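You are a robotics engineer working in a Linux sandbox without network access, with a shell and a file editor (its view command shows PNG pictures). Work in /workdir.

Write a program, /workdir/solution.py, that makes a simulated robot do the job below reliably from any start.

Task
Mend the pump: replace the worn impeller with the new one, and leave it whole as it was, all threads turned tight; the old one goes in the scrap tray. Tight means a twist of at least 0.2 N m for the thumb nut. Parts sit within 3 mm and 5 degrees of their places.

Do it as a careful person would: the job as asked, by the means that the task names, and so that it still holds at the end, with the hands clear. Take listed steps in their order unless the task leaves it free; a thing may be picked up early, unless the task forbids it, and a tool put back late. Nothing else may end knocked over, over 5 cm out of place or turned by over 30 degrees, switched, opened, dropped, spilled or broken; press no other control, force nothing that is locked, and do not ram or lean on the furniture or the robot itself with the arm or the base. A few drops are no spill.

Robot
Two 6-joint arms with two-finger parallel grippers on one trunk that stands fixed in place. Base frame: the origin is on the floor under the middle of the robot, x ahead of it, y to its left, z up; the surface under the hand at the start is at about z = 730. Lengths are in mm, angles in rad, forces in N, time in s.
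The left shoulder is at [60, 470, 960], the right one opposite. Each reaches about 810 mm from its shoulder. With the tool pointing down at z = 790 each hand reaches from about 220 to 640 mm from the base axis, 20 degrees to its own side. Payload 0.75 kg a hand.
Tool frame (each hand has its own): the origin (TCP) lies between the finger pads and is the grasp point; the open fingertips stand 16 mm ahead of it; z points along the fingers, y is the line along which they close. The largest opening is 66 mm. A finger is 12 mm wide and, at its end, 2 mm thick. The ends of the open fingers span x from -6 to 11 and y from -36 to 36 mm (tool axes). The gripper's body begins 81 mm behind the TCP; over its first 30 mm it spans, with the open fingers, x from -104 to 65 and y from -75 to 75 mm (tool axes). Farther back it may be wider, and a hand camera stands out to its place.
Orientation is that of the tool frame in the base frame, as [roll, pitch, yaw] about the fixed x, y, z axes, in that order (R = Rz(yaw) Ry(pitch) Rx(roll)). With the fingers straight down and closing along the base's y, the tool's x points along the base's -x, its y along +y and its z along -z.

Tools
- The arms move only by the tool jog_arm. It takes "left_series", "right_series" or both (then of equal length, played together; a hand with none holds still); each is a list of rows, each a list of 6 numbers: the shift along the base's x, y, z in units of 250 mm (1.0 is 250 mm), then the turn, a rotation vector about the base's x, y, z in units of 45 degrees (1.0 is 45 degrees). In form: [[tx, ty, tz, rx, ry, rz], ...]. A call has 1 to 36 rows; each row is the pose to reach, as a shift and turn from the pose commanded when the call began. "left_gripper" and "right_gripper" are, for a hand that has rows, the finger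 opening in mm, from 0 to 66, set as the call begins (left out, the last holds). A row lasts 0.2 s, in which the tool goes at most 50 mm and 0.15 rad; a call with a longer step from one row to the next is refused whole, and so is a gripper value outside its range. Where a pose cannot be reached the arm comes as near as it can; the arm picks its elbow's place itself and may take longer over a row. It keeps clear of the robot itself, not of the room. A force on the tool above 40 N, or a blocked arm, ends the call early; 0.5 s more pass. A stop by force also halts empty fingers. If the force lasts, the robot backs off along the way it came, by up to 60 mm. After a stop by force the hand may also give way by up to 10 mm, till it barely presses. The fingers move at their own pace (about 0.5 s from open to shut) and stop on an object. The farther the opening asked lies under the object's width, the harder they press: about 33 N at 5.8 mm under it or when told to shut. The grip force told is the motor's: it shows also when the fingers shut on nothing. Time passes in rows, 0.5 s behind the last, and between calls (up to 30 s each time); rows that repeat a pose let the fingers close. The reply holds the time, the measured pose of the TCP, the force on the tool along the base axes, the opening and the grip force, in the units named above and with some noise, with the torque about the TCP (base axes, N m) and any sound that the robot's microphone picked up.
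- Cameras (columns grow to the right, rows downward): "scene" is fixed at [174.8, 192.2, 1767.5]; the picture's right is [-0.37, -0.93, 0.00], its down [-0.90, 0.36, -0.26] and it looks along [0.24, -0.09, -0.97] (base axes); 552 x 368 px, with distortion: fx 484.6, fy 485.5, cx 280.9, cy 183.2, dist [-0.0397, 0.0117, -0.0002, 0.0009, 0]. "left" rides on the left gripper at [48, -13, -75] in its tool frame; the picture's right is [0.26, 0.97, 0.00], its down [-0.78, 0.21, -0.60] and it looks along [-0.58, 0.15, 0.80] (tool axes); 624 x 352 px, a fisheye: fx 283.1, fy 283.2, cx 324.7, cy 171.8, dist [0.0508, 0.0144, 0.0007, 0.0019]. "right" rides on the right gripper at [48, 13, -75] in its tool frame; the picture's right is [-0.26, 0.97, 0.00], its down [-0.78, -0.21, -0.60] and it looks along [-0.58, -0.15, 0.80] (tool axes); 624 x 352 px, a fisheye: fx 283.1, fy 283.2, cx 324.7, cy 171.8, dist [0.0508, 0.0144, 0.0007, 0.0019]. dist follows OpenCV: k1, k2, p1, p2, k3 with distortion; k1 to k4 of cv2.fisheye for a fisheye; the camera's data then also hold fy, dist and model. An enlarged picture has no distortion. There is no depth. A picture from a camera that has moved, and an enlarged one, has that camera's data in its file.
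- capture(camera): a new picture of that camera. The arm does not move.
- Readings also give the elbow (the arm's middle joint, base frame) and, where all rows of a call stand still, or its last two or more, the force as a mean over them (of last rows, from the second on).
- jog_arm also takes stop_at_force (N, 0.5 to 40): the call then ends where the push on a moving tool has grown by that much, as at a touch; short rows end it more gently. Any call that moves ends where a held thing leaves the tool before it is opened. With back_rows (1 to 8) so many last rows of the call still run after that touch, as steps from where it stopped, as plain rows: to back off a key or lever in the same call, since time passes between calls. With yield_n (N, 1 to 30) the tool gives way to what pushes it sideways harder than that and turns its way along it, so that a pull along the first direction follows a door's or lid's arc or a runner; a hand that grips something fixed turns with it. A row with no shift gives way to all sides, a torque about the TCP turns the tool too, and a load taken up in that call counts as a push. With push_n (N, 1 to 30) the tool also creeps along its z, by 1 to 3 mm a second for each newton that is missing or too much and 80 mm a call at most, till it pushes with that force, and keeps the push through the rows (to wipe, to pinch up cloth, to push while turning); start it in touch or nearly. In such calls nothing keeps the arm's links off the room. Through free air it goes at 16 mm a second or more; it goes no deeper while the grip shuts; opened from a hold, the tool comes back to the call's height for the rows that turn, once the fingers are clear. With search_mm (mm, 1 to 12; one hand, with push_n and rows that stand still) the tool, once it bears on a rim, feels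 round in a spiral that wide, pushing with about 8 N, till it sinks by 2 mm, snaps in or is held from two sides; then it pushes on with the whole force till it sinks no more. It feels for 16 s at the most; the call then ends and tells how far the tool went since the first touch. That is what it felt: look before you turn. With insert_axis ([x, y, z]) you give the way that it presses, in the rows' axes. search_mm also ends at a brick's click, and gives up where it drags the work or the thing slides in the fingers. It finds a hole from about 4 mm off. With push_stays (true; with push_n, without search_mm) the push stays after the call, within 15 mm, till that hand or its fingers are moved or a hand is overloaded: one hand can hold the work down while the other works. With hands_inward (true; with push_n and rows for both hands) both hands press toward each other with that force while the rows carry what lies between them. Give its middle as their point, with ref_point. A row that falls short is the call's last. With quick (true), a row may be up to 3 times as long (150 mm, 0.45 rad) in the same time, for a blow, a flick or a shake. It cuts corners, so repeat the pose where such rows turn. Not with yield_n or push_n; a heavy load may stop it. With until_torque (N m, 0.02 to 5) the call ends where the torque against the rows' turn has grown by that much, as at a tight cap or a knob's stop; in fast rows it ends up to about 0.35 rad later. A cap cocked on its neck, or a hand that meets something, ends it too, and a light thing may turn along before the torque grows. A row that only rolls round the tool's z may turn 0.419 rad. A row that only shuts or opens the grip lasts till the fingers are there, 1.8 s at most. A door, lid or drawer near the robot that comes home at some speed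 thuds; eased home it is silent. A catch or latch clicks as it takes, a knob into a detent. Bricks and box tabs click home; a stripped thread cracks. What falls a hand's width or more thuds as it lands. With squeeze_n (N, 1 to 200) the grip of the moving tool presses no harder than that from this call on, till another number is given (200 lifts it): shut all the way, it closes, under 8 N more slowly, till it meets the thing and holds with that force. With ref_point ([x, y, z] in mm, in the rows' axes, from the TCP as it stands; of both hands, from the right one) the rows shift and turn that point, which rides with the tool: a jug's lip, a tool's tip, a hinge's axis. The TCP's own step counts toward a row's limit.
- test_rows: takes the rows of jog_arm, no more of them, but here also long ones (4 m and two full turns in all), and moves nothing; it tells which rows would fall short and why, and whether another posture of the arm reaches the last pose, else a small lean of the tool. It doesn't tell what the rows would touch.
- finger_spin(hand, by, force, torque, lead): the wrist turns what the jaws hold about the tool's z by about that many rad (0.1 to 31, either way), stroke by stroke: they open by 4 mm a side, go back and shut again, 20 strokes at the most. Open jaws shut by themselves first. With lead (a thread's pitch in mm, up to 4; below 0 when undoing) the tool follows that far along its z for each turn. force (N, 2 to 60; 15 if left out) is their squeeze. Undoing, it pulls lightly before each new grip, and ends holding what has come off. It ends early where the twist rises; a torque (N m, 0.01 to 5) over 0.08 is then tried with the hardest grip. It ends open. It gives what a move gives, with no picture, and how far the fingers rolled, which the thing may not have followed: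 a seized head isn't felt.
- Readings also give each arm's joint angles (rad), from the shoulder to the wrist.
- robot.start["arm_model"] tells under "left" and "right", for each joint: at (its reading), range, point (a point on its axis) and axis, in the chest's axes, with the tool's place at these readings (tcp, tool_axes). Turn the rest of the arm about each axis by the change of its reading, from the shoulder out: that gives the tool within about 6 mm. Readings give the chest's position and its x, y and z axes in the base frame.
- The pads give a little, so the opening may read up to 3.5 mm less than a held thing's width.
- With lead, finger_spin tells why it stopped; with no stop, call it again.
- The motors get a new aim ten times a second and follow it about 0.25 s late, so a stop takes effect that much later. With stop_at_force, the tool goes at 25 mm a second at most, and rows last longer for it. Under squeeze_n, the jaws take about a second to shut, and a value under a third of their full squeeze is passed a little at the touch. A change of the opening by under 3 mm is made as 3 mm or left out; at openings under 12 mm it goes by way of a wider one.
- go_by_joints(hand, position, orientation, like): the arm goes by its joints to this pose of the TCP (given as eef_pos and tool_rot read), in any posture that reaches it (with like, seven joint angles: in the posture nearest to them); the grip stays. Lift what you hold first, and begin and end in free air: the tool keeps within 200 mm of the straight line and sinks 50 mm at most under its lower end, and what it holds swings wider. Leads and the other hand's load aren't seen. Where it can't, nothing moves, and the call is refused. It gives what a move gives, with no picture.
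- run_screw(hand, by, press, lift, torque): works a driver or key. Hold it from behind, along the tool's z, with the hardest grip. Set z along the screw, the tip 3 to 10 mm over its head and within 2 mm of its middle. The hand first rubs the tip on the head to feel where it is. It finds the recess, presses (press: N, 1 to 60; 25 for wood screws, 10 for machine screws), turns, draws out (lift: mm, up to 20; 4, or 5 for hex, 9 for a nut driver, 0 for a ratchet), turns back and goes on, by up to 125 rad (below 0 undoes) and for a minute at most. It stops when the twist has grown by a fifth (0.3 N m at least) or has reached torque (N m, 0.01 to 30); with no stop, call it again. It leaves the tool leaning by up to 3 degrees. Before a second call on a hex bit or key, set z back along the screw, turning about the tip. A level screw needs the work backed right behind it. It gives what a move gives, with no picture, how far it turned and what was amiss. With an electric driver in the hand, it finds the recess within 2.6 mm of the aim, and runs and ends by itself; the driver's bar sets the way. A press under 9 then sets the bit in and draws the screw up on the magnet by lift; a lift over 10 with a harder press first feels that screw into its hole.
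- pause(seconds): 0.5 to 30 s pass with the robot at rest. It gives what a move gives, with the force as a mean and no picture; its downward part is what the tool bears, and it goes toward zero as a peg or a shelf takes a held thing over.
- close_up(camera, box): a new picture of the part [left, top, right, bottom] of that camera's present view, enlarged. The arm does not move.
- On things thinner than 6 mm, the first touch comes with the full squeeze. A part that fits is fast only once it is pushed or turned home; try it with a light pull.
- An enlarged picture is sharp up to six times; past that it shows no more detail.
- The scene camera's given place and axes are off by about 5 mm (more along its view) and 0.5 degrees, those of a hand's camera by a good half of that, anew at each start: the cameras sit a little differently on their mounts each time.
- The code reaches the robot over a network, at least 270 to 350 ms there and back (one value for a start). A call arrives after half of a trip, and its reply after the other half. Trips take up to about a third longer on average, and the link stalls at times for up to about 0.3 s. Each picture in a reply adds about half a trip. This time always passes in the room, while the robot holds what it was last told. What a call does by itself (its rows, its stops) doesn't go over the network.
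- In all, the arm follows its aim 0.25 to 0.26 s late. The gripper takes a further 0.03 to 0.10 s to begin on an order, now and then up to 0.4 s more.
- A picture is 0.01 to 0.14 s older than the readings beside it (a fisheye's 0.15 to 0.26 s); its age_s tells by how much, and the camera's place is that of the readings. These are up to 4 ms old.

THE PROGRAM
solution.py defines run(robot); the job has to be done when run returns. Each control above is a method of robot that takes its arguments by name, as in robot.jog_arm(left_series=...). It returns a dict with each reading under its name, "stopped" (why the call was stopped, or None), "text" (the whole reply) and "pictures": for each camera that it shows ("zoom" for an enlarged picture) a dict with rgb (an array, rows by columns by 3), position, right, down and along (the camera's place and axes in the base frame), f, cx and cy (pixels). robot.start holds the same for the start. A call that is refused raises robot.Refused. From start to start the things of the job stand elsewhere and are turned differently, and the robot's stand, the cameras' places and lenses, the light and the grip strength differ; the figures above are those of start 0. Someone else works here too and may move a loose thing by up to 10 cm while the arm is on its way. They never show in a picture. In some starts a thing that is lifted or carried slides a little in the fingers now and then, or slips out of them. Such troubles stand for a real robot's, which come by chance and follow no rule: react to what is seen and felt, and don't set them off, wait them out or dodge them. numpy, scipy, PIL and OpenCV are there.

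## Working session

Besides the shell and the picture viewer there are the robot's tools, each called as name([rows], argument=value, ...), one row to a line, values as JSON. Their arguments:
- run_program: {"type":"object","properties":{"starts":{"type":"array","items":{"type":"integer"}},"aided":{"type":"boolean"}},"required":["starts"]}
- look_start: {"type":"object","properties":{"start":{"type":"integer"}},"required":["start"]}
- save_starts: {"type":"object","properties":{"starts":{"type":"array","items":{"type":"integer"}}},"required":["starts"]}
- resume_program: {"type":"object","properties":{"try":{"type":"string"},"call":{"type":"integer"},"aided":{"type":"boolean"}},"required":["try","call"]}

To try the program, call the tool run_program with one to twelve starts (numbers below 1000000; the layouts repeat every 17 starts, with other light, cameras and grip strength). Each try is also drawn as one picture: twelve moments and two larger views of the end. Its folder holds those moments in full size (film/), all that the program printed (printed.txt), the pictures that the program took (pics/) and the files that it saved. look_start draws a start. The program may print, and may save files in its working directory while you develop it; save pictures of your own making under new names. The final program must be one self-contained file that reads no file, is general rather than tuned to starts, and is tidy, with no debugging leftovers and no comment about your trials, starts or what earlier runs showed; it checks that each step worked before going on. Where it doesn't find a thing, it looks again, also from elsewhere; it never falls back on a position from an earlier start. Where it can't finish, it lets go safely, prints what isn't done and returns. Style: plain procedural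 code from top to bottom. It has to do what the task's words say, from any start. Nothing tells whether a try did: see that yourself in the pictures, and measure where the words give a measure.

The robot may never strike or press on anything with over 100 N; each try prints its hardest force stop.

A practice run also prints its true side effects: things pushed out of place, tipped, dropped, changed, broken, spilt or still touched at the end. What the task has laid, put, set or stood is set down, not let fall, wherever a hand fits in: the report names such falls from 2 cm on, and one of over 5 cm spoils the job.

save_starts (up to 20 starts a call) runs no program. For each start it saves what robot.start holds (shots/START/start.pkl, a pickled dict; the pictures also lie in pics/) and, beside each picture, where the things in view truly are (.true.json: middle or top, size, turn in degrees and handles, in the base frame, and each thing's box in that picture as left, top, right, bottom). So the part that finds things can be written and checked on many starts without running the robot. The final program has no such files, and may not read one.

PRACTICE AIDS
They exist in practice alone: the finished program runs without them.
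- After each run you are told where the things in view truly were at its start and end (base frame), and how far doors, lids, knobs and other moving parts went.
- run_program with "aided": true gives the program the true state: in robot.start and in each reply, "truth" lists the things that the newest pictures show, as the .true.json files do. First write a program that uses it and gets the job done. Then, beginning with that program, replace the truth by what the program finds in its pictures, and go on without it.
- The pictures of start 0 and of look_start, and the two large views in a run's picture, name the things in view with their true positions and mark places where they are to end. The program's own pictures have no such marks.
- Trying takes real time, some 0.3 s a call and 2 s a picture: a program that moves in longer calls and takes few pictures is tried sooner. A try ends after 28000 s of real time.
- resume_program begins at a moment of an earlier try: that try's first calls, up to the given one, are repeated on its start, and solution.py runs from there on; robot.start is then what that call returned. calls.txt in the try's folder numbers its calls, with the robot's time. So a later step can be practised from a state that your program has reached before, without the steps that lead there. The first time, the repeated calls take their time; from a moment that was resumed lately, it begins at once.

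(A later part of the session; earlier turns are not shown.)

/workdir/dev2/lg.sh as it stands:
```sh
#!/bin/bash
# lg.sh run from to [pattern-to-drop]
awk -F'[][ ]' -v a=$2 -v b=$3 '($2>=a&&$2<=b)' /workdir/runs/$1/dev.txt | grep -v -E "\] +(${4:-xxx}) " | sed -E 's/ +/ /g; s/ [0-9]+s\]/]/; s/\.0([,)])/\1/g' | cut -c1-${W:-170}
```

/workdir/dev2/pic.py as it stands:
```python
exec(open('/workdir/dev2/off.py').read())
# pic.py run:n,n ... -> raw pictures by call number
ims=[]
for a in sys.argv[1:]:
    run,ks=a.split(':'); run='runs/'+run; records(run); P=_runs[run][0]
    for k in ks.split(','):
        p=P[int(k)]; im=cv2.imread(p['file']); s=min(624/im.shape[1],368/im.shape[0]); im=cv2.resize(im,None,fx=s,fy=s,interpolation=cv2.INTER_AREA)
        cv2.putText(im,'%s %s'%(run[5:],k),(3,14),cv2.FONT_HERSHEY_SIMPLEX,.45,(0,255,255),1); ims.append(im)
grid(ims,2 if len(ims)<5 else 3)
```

View /workdir/v2.png

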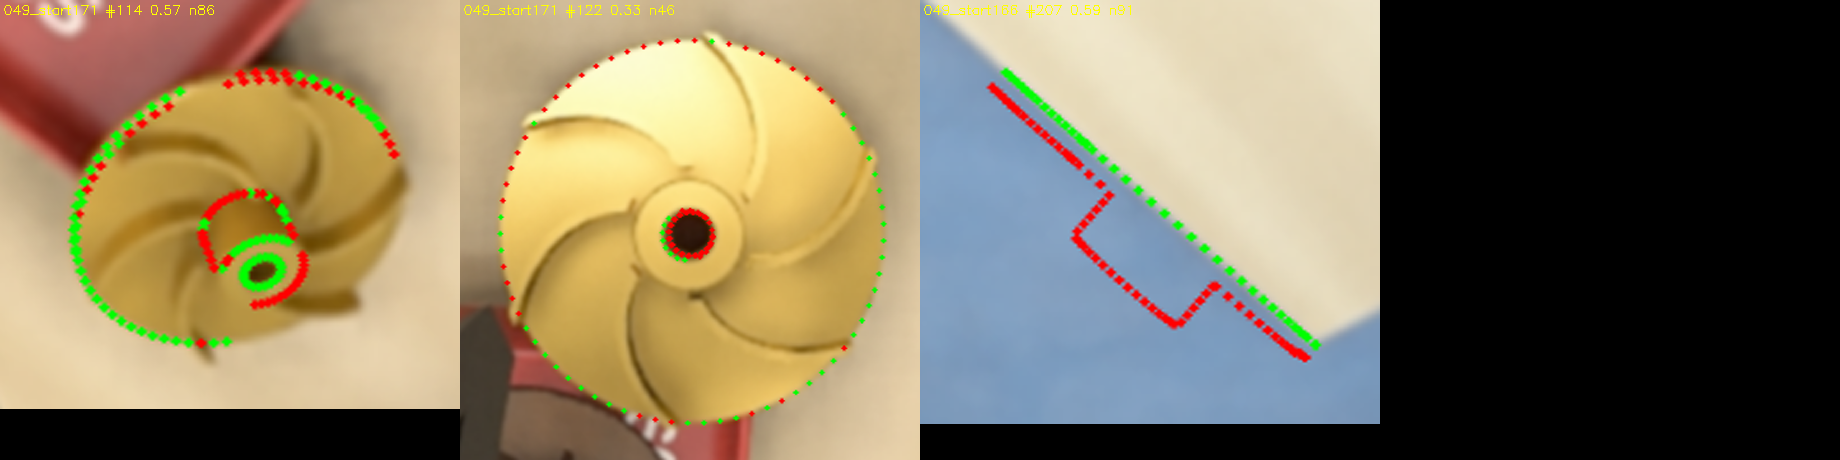

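View /workdir/v.png

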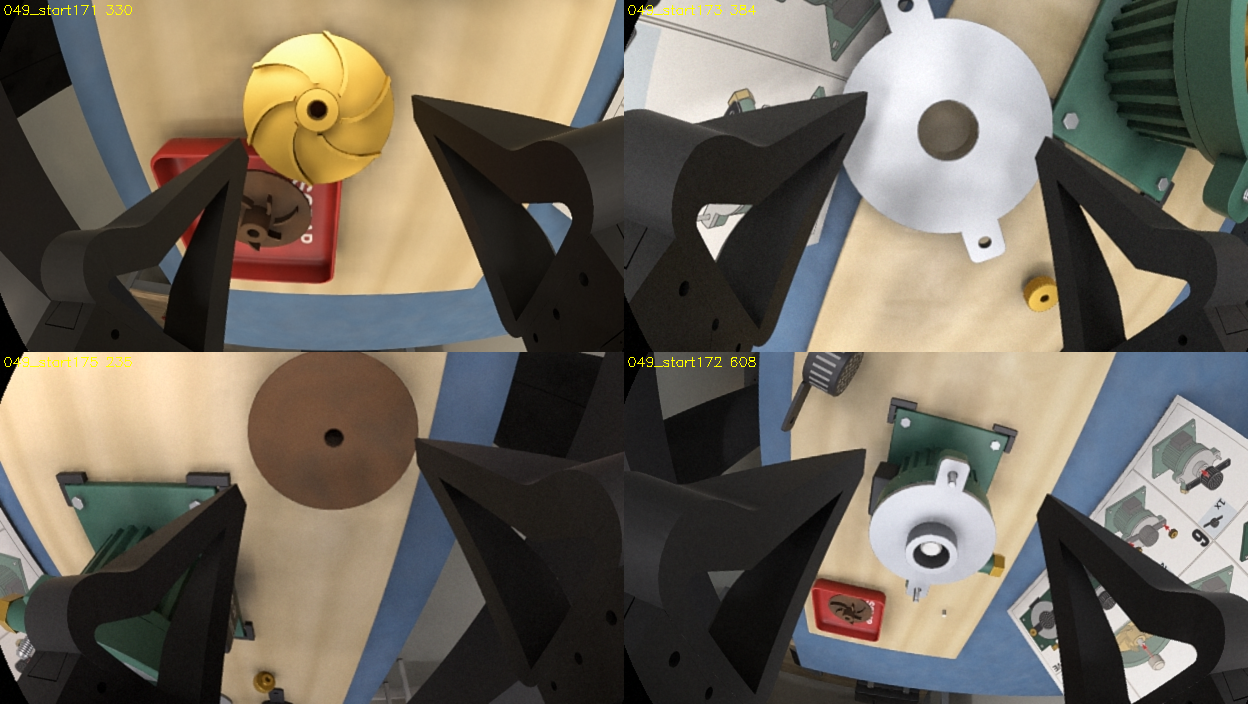

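```bash
cd /workdir && W=150 dev2/lg.sh 049_start174 473 565 "settle|fingers|move" | grep -v "share 0.[0-5]" | cut -c1-190 | head -50;  python3 dev2/pic.py 049_start166:176,178 049_start174:$(W=150 dev2/lg.sh 049_start174 473 500 | grep " fit " | sed -E 's/\[([0-9]+).*/\1/' | uniq | head -2 | tr '\n' ',' | sed 's/,$//')
```

```text
[473] DROP right thumb nut row 0 from (-51.4 71.6 140.7 | h -35.4 tilt 36.7 43.8)
[474] TEXT heard: thud
[475] TEXT heard: thud, thud
[475] TROUBLE in park the right thumb nut slipped out of the fingers
[475] RECOVER
[476] SEARCH right thumb nut
[476] SPOT_FROM_HAND left right thumb nut
[486] SPOT_FROM_HAND left right thumb nut
[491] SPOT_FROM_HAND left right thumb nut
[509] SPOT_FROM_AFAR right thumb nut
[512] SPOT_FROM_AFAR right thumb nut
[515] SPOT_FROM_HAND left right thumb nut
[517] SPOT_FROM_HAND left right thumb nut
[519] SPOT_FROM_HAND left right thumb nut
[522] SPOT_FROM_HAND left right thumb nut
[531] SPOT_FROM_HAND left right thumb nut
[535] SPOT_FROM_HAND right right thumb nut
[537] SPOT_FROM_HAND right right thumb nut
[539] SPOT_FROM_HAND right right thumb nut
[542] SPOT_FROM_HAND right right thumb nut
[544] SPOT_FROM_HAND right right thumb nut
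[557] FOUND right thumb nut (424.6 160.6 881.0 | h 0.1 tilt 41.8 -2.3) tilt 47 [(380, 354, 755, -19, 90), (-59, 348, 10, -9, 37)]
[557] FASTEN right thumb nut
[557] INSTALL right thumb nut
[557] PARK left right thumb nut
[557] PICK left right thumb nut
[560] TROUBLE in pick the right thumb nut is not where it was
[560] RECOVER
[561] SEARCH right thumb nut
[561] SPOT_FROM_HAND left right thumb nut
```

View /workdir/v.png

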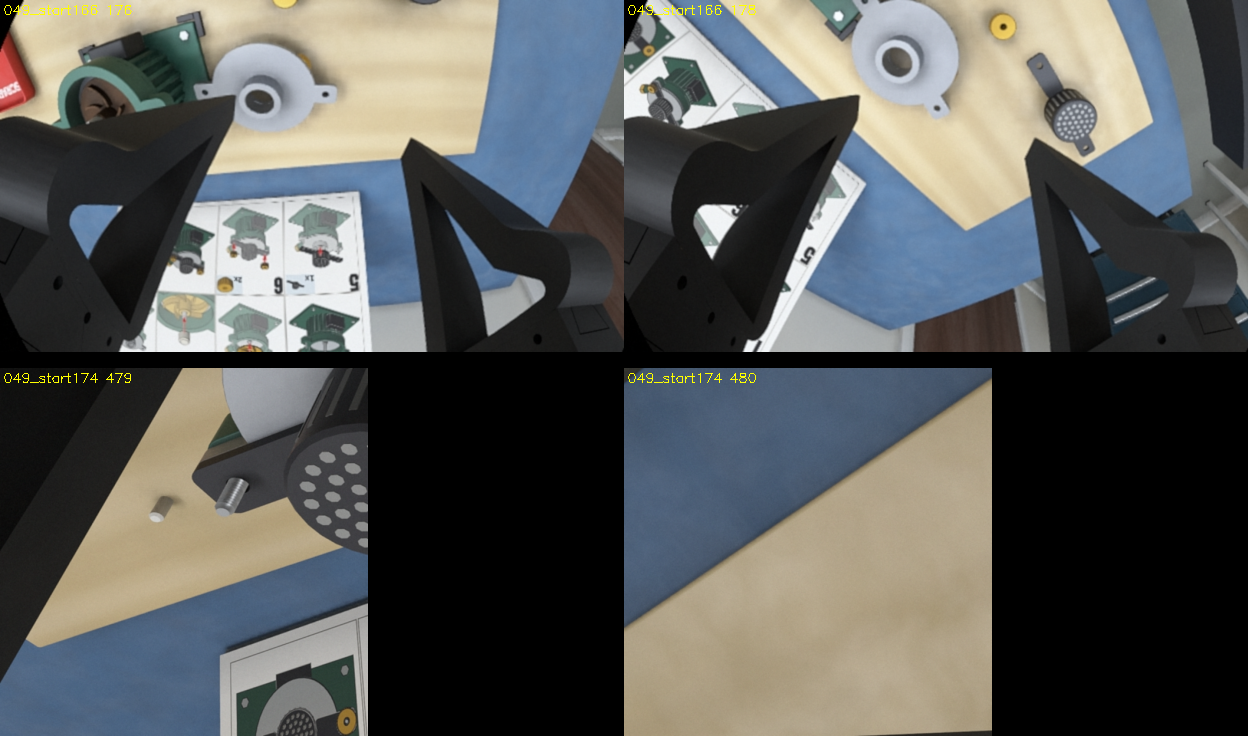

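```bash
cd /workdir; ls; wc -l src/*; cat src/p1*.py src/p2*.py
```

```text
dev
dev2
pics
runs
shots
solution.py
src
src_old1
src_old2
src_old3
src_old4
src_old5
src_old6
src_old7
src_old8
start0
v.png
v2.png
   87 src/p1_geometry.py
   89 src/p2_solids.py
  201 src/p3_things.py
  176 src/p4_vision.py
  235 src/p5_arms.py
  290 src/p6_looking.py
  438 src/p7_handling.py
  150 src/p8_job.py
 1666 total
"""Mends the coolant pump: opens it, swaps the impeller, and builds it up again.

Lengths are in mm and angles in rad. A pose is a 4 x 4 matrix. Things are found by fitting
the edges of simple solid models to the pictures; the same fits calibrate each arm.
"""
from types import SimpleNamespace as Record

import cv2
import numpy as np
from scipy.optimize import least_squares
from scipy.spatial import ConvexHull, cKDTree

UP = np.array([0.0, 0.0, 1.0])


def altered(record, **changes):
    return Record(**{**vars(record), **changes})


# ---------------------------------------------------------------- poses

def rotation(vector):
    return cv2.Rodrigues(np.array(vector, float))[0]


def rotation_vector(matrix):
    skew = np.array([matrix[2, 1] - matrix[1, 2], matrix[0, 2] - matrix[2, 0], matrix[1, 0] - matrix[0, 1]]) / 2
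    return skew if np.trace(matrix) > 2.9999 else cv2.Rodrigues(np.array(matrix))[0].ravel()


def make_pose(position=(0, 0, 0), axes=np.eye(3)):
    pose = np.eye(4)
    pose[:3, :3], pose[:3, 3] = axes, position
    return pose


def upright(position, heading=0.0):
    return make_pose(position, rotation(heading * UP))


def heading_of(pose):
    return np.arctan2(pose[1, 0] - pose[0, 1], pose[0, 0] + pose[1, 1])


def tilt_of(pose):
    return np.arccos(min(pose[2, 2], 1.0))


def inverse(pose):
    return make_pose(-pose[:3, 3] @ pose[:3, :3], pose[:3, :3].T)


def carried(pose, points):
    return np.asarray(points, float) @ pose[:3, :3].T + pose[:3, 3]


def nudged(pose, change):
    """The pose shifted by change[:3] and turned about its own origin by change[3:]."""
    return make_pose(pose[:3, 3] + change[:3], rotation(change[3:]) @ pose[:3, :3])


def raised(pose, height):
    return make_pose(pose[:3, 3] + height * UP, pose[:3, :3])


def difference(goal, pose):
    """The change that nudges pose into goal."""
    return np.r_[goal[:3, 3] - pose[:3, 3], rotation_vector(goal[:3, :3] @ pose[:3, :3].T)]


def length(vectors):
    return np.linalg.norm(vectors, axis=-1)


def unit(vectors):
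    return vectors / (length(vectors)[..., None] + 1e-12)


def wrapped(angle):
    return (angle + np.pi) % (2 * np.pi) - np.pi


def circle(radius, count, first=0.0):
    angles = first + np.arange(count) * 2 * np.pi / count
    return radius * np.c_[np.cos(angles), np.sin(angles)]


# ---------------------------------------------------------------- solids and rays

def tube(radius, low, high, colour, hole=0.0, at=(0, 0), edges=True, shade=0.6):
    """An upright tube or disc; shade says how bright its flank looks beside its top."""
    return Record(planes=None, radius=radius, low=low, high=high, hole=hole, at=np.array(at, float),
                  colour=colour, edges=edges, shade=shade)


def hull(points, colour=None):
    """A convex solid. One without a colour only hides what lies behind it."""
    planes = np.unique(ConvexHull(points).equations.round(5), axis=0)
    return Record(planes=planes, colour=colour, edges=False, shade=0.6)


def box(x, y, z, colour=None, edges=True):
    solid = hull([(a, b, c) for a in x for b in y for c in z], colour)
    solid.corners = np.array([(x[0], y[0]), (x[1], y[0]), (x[1], y[1]), (x[0], y[1])], float)
    solid.low, solid.high, solid.edges = z[0], z[1], edges and colour is not None
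    return solid


def first_hit(solid, eye, rays):
    """How far each ray goes till it meets the solid, and whether it meets a level face."""
    with np.errstate(all="ignore"):
        if solid.planes is not None:
            slope = rays @ solid.planes[:, :3].T
            reach = -(solid.planes[:, :3] @ eye + solid.planes[:, 3]) / slope
            entries = np.where(slope < 0, reach, -np.inf)
            enter, leave = entries.max(1), np.where(slope >= 0, reach, np.inf).min(1)
            level = np.abs(solid.planes[entries.argmax(1), 2]) > 0.9
        else:
            offset = eye[:2] - solid.at
            square, along = (rays[:, :2] ** 2).sum(1), rays[:, :2] @ offset
            outer, inner = (np.sqrt(along ** 2 - square * (offset @ offset - radius ** 2))
                            for radius in (solid.radius, solid.hole))
            faces = np.array([solid.low - eye[2], solid.high - eye[2]])[:, None] / rays[:, 2]
            enter = np.maximum(faces.min(0), (-along - outer) / square)
            leave = np.minimum(faces.max(0), (-along + outer) / square)
            enter = np.where(np.abs(enter * square + along) < inner, (-along + inner) / square, enter)
            level = enter == faces.min(0)
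        return np.where((enter < leave) & (enter > 0), enter, np.inf), level


def cast(things, eye, rays):
    """The distance and the expected colour along each ray; NaN where the colour is unknown."""
    nearest, colours = np.full(len(rays), np.inf), np.full((len(rays), 3), np.nan)
    for thing in things:
        local_eye, local_rays = carried(inverse(thing.pose), eye), rays @ thing.pose[:3, :3]
        for solid in thing.solids:
            distance, level = first_hit(solid, local_eye, local_rays)
            closer = distance < nearest
            nearest[closer] = distance[closer]
            colours[closer] = np.outer(np.where(level[closer], 1.0, solid.shade), solid.colour or [np.nan] * 3)
    return nearest, colours


def line_points(start, end, count):
    """Rows of a point on the line and the line's direction."""
    start, end = np.array(start, float), np.array(end, float)
    points = start + np.outer((np.arange(count) + 0.5) / count, end - start)
    return np.c_[points, np.tile(unit(end - start), (count, 1))]


def outline(solids, eye):
    """Rows of point and direction on all edges of the solids, and on their flanks as seen from the eye."""
    rows = []
    for solid in (solid for solid in solids if solid.edges):
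        if solid.planes is not None:
            for start, end in zip(solid.corners, np.roll(solid.corners, -1, 0)):
                count = int(np.clip(length(end - start) / 3, 2, 30))
                rows += [line_points([*start, z], [*end, z], count) for z in (solid.low, solid.high)]
            continue
        rims = [(solid.radius, solid.high), (solid.hole, solid.high)]
        if solid.high - solid.low > 0.5:
            rims += [(solid.radius, solid.low), (solid.hole, solid.low)]
        for radius, z in rims:
            if radius:
                ring = circle(1, 4 if radius < 2.5 else 20 if radius < 7 else 40 if radius < 22 else 72)
                level = np.ones(len(ring))
                rows.append(np.c_[solid.at + radius * ring, z * level, -ring[:, 1], ring[:, 0], 0 * level])
        view = eye[:2] - solid.at
        if length(view) > 1.05 * solid.radius and solid.high - solid.low > 5:
            for side in (1, -1):
                angle = np.arctan2(view[1], view[0]) + side * np.arccos(solid.radius / length(view))
                flank = solid.at + circle(solid.radius, 1, angle)[0]
                rows.append(line_points([*flank, solid.low], [*flank, solid.high], 6))
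    return np.vstack(rows)
```

```bash
cd /workdir; cat src/p3*.py src/p4*.py
```

```text
# ---------------------------------------------------------------- the things of the job

WOOD, GREEN, BRASS, GREY = (205, 175, 125), (45, 85, 68), (215, 160, 45), (180, 178, 180)
DARK, STEEL, MESH, RED = (55, 53, 55), (225, 222, 218), (150, 148, 142), (165, 40, 38)
BROWN, SHADED_BRASS, BLUE = (105, 68, 45), (120, 88, 28), (88, 108, 135)
DULL_STEEL, SHADED_STEEL = (135, 130, 130), (95, 93, 93)
TABLE_TOP, BOARD_TOP = 730.0, 742.0
BOARD_ENDS = np.array([(-180, 140), (-400, 400)])
STUD_SPACING = 66.0
STUD_TOP = 120.0
SHAFT_TOP = 108.0
NUT_TIGHT, NUT_FREE = 108.0, 114.0


def make_thing(name, solids, radius, face, headings=1, shiny=False):
    """A thing's origin is the middle of its foot, and face the height of what shows most from above.

    headings says at how many turns, within half a circle, it has to be looked for.
    """
    return Record(name=name, solids=solids, radius=radius, face=face, headings=headings, shiny=shiny,
                  pose=None, seat=None, seated=False, heavy=False)


def make_part(thing, seat, entry, width, pinch, seated=True, heavy=False):
    """A part of the pump: its foot meets its guide at the height entry; it is gripped at the height pinch."""
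    return altered(thing, seat=make_pose(seat), seated=seated, entry=entry, width=width, pinch=pinch, heavy=heavy)


def has_ears(thing):
    return thing.seat is not None and thing.headings > 1


def is_small(thing):
    return thing.radius < 30


def is_overturned(part):
    return is_small(part) and tilt_of(part.pose) > 0.5


def middle_of(part):
    return carried(part.pose, part.face / 2 * UP)


def make_pump():
    solids = [box((-59.6, 59.6), (-79.5, 79.5), (0, 8.3), GREEN), tube(50, 8, 75, GREEN, edges=False),
              tube(55.8, 74, 98, GREEN, 46.2), tube(46.2, 74, 76, SHADED_STEEL, edges=False),
              tube(4, 76, SHAFT_TOP - 0.8, DULL_STEEL, edges=False, shade=0.9),
              tube(3.2, SHAFT_TOP - 0.1, SHAFT_TOP, STEEL),
              box((-68, -30), (-27, 27), (18, 62)), box((30, 82), (-44, -16), (74, 102)),
              box((55, 65), (-245, -235), (0, 16))]
    for side in (1, -1):
        solids += [box((-12, 12), (side * 50, side * 78), (84, 98), GREEN, False),
                   tube(3, 98, STUD_TOP - 0.8, DULL_STEEL, at=(0, side * STUD_SPACING), shade=0.9),
                   tube(2.1, STUD_TOP - 0.1, STUD_TOP, STEEL, at=(0, side * STUD_SPACING))]
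        for end in (1, -1):
            solids += [tube(4.7, 8.3, 11.8, STEEL, at=(end * 48, side * 68)),
                       box((end * 43, end * 68), (side * 80.5, side * 88), (0, 12)),
                       box((end * 60.5, end * 68), (side * 62, side * 88), (0, 12))]
    return make_thing("pump", solids, 75, 110, 8)


def make_impeller(name, colour, seated):
    solids = [tube(40, 0, 3, colour, 4.5), tube(10, 5, 22, colour, 4.5)]
    return make_part(make_thing(name, solids, 44, 5), (0, 0, 78), SHAFT_TOP, 20, 18.5, seated, heavy=True)


def make_cap():
    solids = [tube(9.05, 0, 12, STEEL), tube(7, 13.9, 14, STEEL)]
    return make_part(make_thing("hub cap", solids, 12, 12, shiny=True), (0, 0, 100), SHAFT_TOP, 18, 8)


def make_cover():
    solids = [tube(55.9, 0, 5.8, GREY, 15.1), tube(21.8, 5.8, 24, GREY, 15.1)]
    for side in (1, -1):
        solids += [box((-10.9, 10.9), (side * 53, side * 77.8), (0, 5.8), GREY)]
    return make_part(make_thing("cover", solids, 62, 6, 12), (0, 0, 98), STUD_TOP, 44, 16, heavy=True)


def make_strainer():
    solids = [tube(26.9, 4, 32.7, DARK), tube(25.6, 4, 34, DARK, edges=False),
              box((-10.9, 10.9), (-77.8, 77.8), (0, 4), DARK)]
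    for spot in [(0, 0), *circle(7, 6, np.radians(30)), *circle(13.5, 12), *circle(20, 18, np.radians(10))]:
        solids.append(tube(2.04, 34, 34.1, MESH, at=spot))
    return make_part(make_thing("strainer", solids, 58, 20, 12), (0, 0, 104), STUD_TOP, 54, 20)


def make_nut(name, side):
    solids = [tube(12.75, 6.6, 15.5, BRASS, shade=0.9), tube(7, 0, 6.6, BRASS, shade=0.9),
              tube(3.4, 15.5, 16, SHADED_BRASS), tube(3.4, -0.1, 0, SHADED_BRASS)]
    return make_part(make_thing(name, solids, 15, 16), (0, side * STUD_SPACING, NUT_TIGHT), STUD_TOP, 26, 11.5)


def make_tray():
    solids = [box((-58, 58), (-53, 53), (0, 4), RED, False)]
    for side in (1, -1):
        for x, y in (((-57, 57), (side * 56, side * 60)), ((side * 61, side * 65), (-52, 52))):
            solids += [box(x, y, (23, 25), RED), box(np.multiply(x, 0.95), np.multiply(y, 0.95), (0, 23), RED)]
    for solid in solids:
        solid.shade = 0.9
    return make_thing("scrap tray", solids, 75, 20, 8)


def make_fingers(width):
    solids = []
    for side in (1, -1):
        corners = [(-4, -1, 18), (11, -1, 18), (-4, 4, 18), (11, 4, 18), (-32, 4, -70), (28, 4, -70),
                   (-32, 36, -50), (28, 36, -50), (-32, 50, -80), (40, 50, -80), (40, 50, -45)]
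        solids.append(hull([(x, side * (width / 2 + y), z) for x, y, z in corners]))
    return make_thing("fingers", solids, 0, 0)


def finger_edges(view, fingers, others):
    """The outline of the wide open fingers, which stand dark against what is behind them."""
    lines = [((9.1, 35.86, 14), (17.1, 53.06, -26), 14), ((-1.8, 33.15, 14), (-17.25, 37.45, -29), 14),
             ((7.15, 33, 16), (0.45, 33, 16), 8)]
    rows = np.vstack([line_points(np.multiply(start, side), np.multiply(end, side), count)
                      for side in ((1, 1, 1), (1, -1, 1)) for start, end, count in lines])
    inside = np.c_[np.full(len(rows), 3), 37 * np.sign(rows[:, 1]), np.zeros(len(rows))]
    pixels, ahead, inside = (project(view, carried(fingers.pose, points))
                             for points in (rows[:, :3], rows[:, :3] + 0.1 * rows[:, 3:], inside))
    normals = unit(ahead - pixels) @ [[0, -1], [1, 0]]
    normals *= np.sign(((pixels - inside) * normals).sum(1))[:, None]
    return Record(points=rows[:, :3], normals=normals, steps=np.tile([1.0, 0, 0], (len(rows), 1)))


def make_plane(height, colour):
    return Record(solids=[box((-2000, 2000), (-2000, 2000), (-1, 0), colour, False)], pose=upright(height * UP))


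def make_ground(pump_pose):
    """The table and the board round the pump; while the pump's place is unknown, board everywhere."""
    wide, low = (-2000, 2000), TABLE_TOP - BOARD_TOP
    if pump_pose is None:
        return make_plane(TABLE_TOP, WOOD)
    return Record(solids=[box(wide, wide, (low - 1, low), BLUE, False), box(*BOARD_ENDS, (low, 0), WOOD, False)],
                  pose=pump_pose)


def ground_level(bench, thing, position):
    """The height at which the thing would stand at this position."""
    if bench.pump.pose is None or thing.name == "pump":
        return BOARD_TOP
    place = carried(inverse(bench.pump.pose), position)[:2]
    return TABLE_TOP if length(place - np.clip(place, *BOARD_ENDS.T)) > 0.7 * thing.radius else BOARD_TOP


def make_bench(robot):
    """The arms and all things of the job, as they are before it."""
    bench = Record(robot=robot, left=make_arm(robot, "left"), right=make_arm(robot, "right"), ground=make_ground(None),
                   pump=make_pump(), tray=make_tray(), cap=make_cap(), cover=make_cover(), strainer=make_strainer(),
                   worn=make_impeller("worn impeller", BROWN, True), new=make_impeller("new impeller", BRASS, False),
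                   nuts=[make_nut("right thumb nut", -1), make_nut("left thumb nut", 1)])
    bench.arm, bench.missing = bench.left, None
    bench.parts = [bench.worn, bench.new, bench.cap, bench.cover, bench.strainer, *bench.nuts]
    return bench


def shifted_solid(solid, offset):
    moved = altered(solid, low=solid.low + offset[2], high=solid.high + offset[2])
    if solid.planes is None:
        moved.at = solid.at + offset[:2]
    else:
        moved.corners = solid.corners + offset[:2]
        moved.planes = np.c_[solid.planes[:, :3], solid.planes[:, 3] - solid.planes[:, :3] @ offset]
    return moved


def assembly(bench, but=None):
    """The pump with the parts that now sit on it, as one thing."""
    solids = bench.pump.solids + [shifted_solid(solid, part.seat[:3, 3]) for part in bench.parts
                                  if part.seated and part is not but for solid in part.solids]
    return altered(bench.pump, solids=solids)


def others(bench, thing):
    """All things with a known place but this one."""
    loose = [other for other in [bench.tray, *bench.parts] if not other.seated]
    whole = [] if thing.name == "pump" else [assembly(bench, thing)]
    return [other for other in whole + loose if other.pose is not None and other.name != thing.name]


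def put_pump(bench, pose):
    bench.pump.pose, bench.ground = pose, make_ground(pose)
    for part in bench.parts:
        if part.seated:
            part.pose = pose @ part.seat


def top_points(thing):
    """Points round the top of each of the thing's solids."""
    rows = []
    for solid in thing.solids:
        if solid.planes is None:
            ring = solid.at + circle(solid.radius, 2 + int(solid.radius / 2))
        else:
            ring = np.linspace(solid.corners, np.roll(solid.corners, 1, 0), 8, endpoint=False).reshape(-1, 2)
        rows.append(np.c_[ring, np.full(len(ring), solid.high)])
    return carried(thing.pose, np.vstack(rows))


# ---------------------------------------------------------------- pictures

TONE_MIX = np.array([[0.33, 0.33, 0.33], [0.9, 0, -0.9], [-0.75, 1.5, -0.75]])


def tone(colours):
    """Brightness and two hues, on a scale on which differences hardly depend on the light."""
    return np.log(colours + 20.0) @ TONE_MIX.T


def given_pose(picture):
    left, _, right = np.linalg.svd(np.array([picture["right"], picture["down"], picture["along"]]).T)
    return make_pose(picture["position"], left @ right)


def make_view(picture, pose, hiding=()):
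    """A picture with its lens, the camera's pose and the things known to stand in the way."""
    grain = 1 if picture.get("model") else 2
    image = cv2.GaussianBlur(picture["rgb"].astype(np.float32), (0, 0), 0.7 * grain)
    return Record(image=image, grain=grain, pose=pose, hiding=list(hiding), model=picture.get("model"),
                  focal=np.array([picture["f"], picture.get("fy", picture["f"])]),
                  middle=np.array([picture["cx"], picture["cy"]]), lens=np.array(picture.get("dist", [0.0] * 5)))


def project(view, points):
    local = carried(inverse(view.pose), points)
    if view.model == "fisheye":
        angle = np.arctan2(length(local[..., :2]), local[..., 2])
        flat = unit(local[..., :2]) * (angle * np.polyval([*view.lens[::-1], 1], angle ** 2))[..., None]
    else:
        flat = local[..., :2] / np.maximum(local[..., 2:], 1.0)
        square = np.minimum((flat ** 2).sum(-1, keepdims=True), 1.0)
        flat = flat * (1 + square * (view.lens[0] + square * view.lens[1]))
    return flat * view.focal + view.middle


def in_picture(view, pixels, margin=4):
    return ((pixels > margin) & (pixels < np.array(view.image.shape[1::-1]) - 1 - margin)).all(-1)


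def sample(image, pixels):
    return cv2.remap(image, pixels.astype(np.float32), None, cv2.INTER_LINEAR, borderMode=cv2.BORDER_REPLICATE)


def visible_edges(view, thing, others):
    """The thing's edge points that should show, each with its normal in the picture and its step in tone."""
    eye = view.pose[:3, 3]
    rows = outline(thing.solids, carried(inverse(thing.pose), eye))
    points, directions = carried(thing.pose, rows[:, :3]), rows[:, 3:] @ thing.pose[:3, :3].T
    pixels = project(view, points)
    normals = unit(project(view, points + 0.1 * directions) - pixels) @ [[0, -1], [1, 0]]
    aside = unit(np.cross(points - eye, directions))
    aside *= np.sign(((project(view, points + 0.1 * aside) - pixels) * normals).sum(1))[:, None]
    aside *= (1.5 * view.grain / view.focal[0] * length(points - eye))[:, None]
    rays = unit(np.vstack([points, points - aside, points + aside]) - eye)
    distance, colours = cast([thing, *others, *view.hiding], eye, rays)
    _, before, after = np.split(tone(colours), 3)
    keep = (in_picture(view, pixels) & (distance[:len(points)] > length(points - eye) - 3)
            & (length(np.cross(unit(points - eye), directions)) > 0.2))
    if not thing.shiny:
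        keep &= length(after - before) > 0.3
    steps = np.nan_to_num(after - before) * (not thing.shiny)
    return Record(points=rows[keep, :3], normals=normals[keep], steps=steps[keep])


def likeness(seen, expected):
    """From 0 to 1: how well steps in tone agree with the expected ones. Where zero is expected, any step does."""
    along = np.clip((seen * unit(expected)).sum(-1), 0, None)
    agreement = along ** 2 / (length(seen) + 1e-6) / (0.5 * length(expected) + 1e-6)
    return np.tanh(np.where(length(expected) > 0, agreement, length(seen) / 0.15))


def match_edges(view, pixels, edges, reach):
    """For each edge point the likeliest edge in the picture along its normal, and the trust in it."""
    offsets = np.arange(-reach - 2, reach + 2.01, 0.5)
    profile = sample(view.image, pixels[:, None] + view.grain * offsets[:, None] * edges.normals[:, None])
    tones = tone(profile)
    slope = length(profile[:, 4:-2] - profile[:, 2:-4])
    before, here, after = slope[:, :-2], slope[:, 1:-1], slope[:, 2:]
    offsets = offsets[4:-4]
    score = (likeness(tones[:, 7:-1] - tones[:, 1:-7], edges.steps[:, None])
             * ((here >= before) & (here > after)) * np.exp(-0.5 * (offsets / reach) ** 2))
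    fine = offsets + 0.25 * np.clip((before - after) / np.minimum(before - 2 * here + after, -1e-6), -1, 1)
    best = np.arange(len(pixels)), score.argmax(1)
    return pixels + view.grain * fine[best][:, None] * edges.normals, np.where(score[best] > 0.15, score[best], 0)


def best_shift(view, pixels, edges, reach):
    """The shift of the whole outline in the picture at which it fits best."""
    span = view.grain * np.arange(-reach, reach + 0.01, 1.5)
    shifts = np.stack(np.meshgrid(span, span), -1).reshape(-1, 2)
    few = slice(None, None, len(pixels) // 300 + 1)
    before, after = (tone(sample(view.image, (pixels + side * view.grain * edges.normals)[few, None] + shifts))
                     for side in (-2, 2))
    return shifts[likeness(after - before, edges.steps[few, None]).mean(0).argmax()]


def best_heading(view, thing, others):
    """The thing's pose, turned about its own axis to where most of its edges are found."""
    def merit(pose):
        edges = visible_edges(view, altered(thing, pose=pose), others)
        if len(edges.points) < 12:
            return -np.inf
        return (match_edges(view, project(view, carried(pose, edges.points)), edges, 2)[1] - 0.3).sum()

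    return max((thing.pose @ upright([0, 0, 0], turn) for turn in 0.035 * np.arange(-45, 45)), key=merit)


def fit(view, thing, others, spread, reach=12, find_edges=visible_edges):
    """Fits the thing's pose to the view; spread says how far each of its six numbers may be off.

    Gives the pose, its covariance, and the count and share of the expected edge points that were found.
    """
    change, prior = np.zeros(6), np.diag(np.array(spread, float) ** -2)
    trial = altered(thing)
    for stage, window in enumerate((6, 4, 2.5, 2) if reach else (3, 2)):
        edges = find_edges(view, trial, others)
        if len(edges.points) < 12:
            return Record(pose=thing.pose, share=0.0, count=0, expected=0)
        pixels = project(view, carried(trial.pose, edges.points))
        if reach and stage == 0:
            pixels += best_shift(view, pixels, edges, reach)
        targets, trust = match_edges(view, pixels, edges, window)

        def misses(guess):
            shown = project(view, carried(nudged(thing.pose, guess), edges.points))
            return ((shown - targets) * edges.normals).sum(1) / view.grain

        for step in range(8):
            miss = misses(change)
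            slopes = np.array([(misses(change + probe) - miss) / probe.max()
                               for probe in np.diag([0.01] * 3 + [1e-4] * 3)])
            scale = max(0.5, 2 * (window + reach * (stage == 0)) * 0.55 ** step)
            weighted = slopes * trust / (1 + (miss / scale) ** 2) ** 2
            information = weighted @ slopes.T + prior
            change = change - np.linalg.solve(information, weighted @ miss + prior @ change)
        trial.pose = nudged(thing.pose, change)
    play = 0.6 * view.focal[0] / view.grain / length(carried(trial.pose, edges.points) - view.pose[:3, 3])
    found = (trust > 0) & (np.abs(misses(change)) < np.clip(play, 1, 1.6))
    return Record(pose=trial.pose, covariance=np.linalg.inv(information), share=found.mean(), count=found.sum(),
                  expected=len(found))


def look_alikes(view, thing, ground, radius, headings):
    """Poses within radius of the thing's own where the view has its colours, the likeliest first."""
    eye, centre = view.pose[:3, 3], thing.pose[:3, 3]
    cell, half = thing.radius / 14, 19
    tile = min(radius, 0.2 * length(eye - centre))
    span = half + int(tile / cell) + 1
    steps = np.arange(-span, span + 1) * cell
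    grid = np.stack([*np.meshgrid(steps, steps), np.full((len(steps),) * 2, thing.face)], -1)
    inner = slice(span - half, span + half + 1)
    image = cv2.GaussianBlur(view.image, (0, 0), 0.4 * cell * view.focal[0] / length(eye - centre))
    count = int(np.ceil((radius - tile) / (2 * tile)))
    found = []
    for index in np.ndindex(2 * count + 1, 2 * count + 1):
        middle = centre + 2 * tile * np.array([index[0] - count, index[1] - count, 0])
        pixels, rays = project(view, middle + grid), unit(middle + grid - eye)
        shown = in_picture(view, pixels, 0)
        shown &= np.isinf(cast(view.hiding, eye, rays.reshape(-1, 3))[0]).reshape(shown.shape)
        if shown.sum() < 600:
            continue
        real = tone(sample(image, pixels)).astype(np.float32)
        real[~shown] = np.median(real[shown], 0)
        for heading in headings:
            trial = altered(thing, pose=upright(middle, heading))
            model = tone(cast([trial, ground], eye, rays[inner, inner].reshape(-1, 3))[1])
            model = np.nan_to_num(model - np.nanmean(model, 0)).astype(np.float32)
            model = cv2.GaussianBlur(model.reshape(2 * half + 1, -1, 3), (0, 0), 0.7)
            contrast = cv2.matchTemplate(real, model, cv2.TM_CCOEFF) / ((model ** 2).sum() + 1e-6)
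            score = cv2.matchTemplate(real, model, cv2.TM_CCOEFF_NORMED) * np.clip(2 * contrast, 0, 1)
            row, column = np.unravel_index(score.argmax(), score.shape)
            found.append((score.max(), upright(middle + [steps[column + half], steps[row + half], 0], heading)))
    return [pose for score, pose in sorted(found, key=lambda item: -item[0]) if score > 0.3]
```

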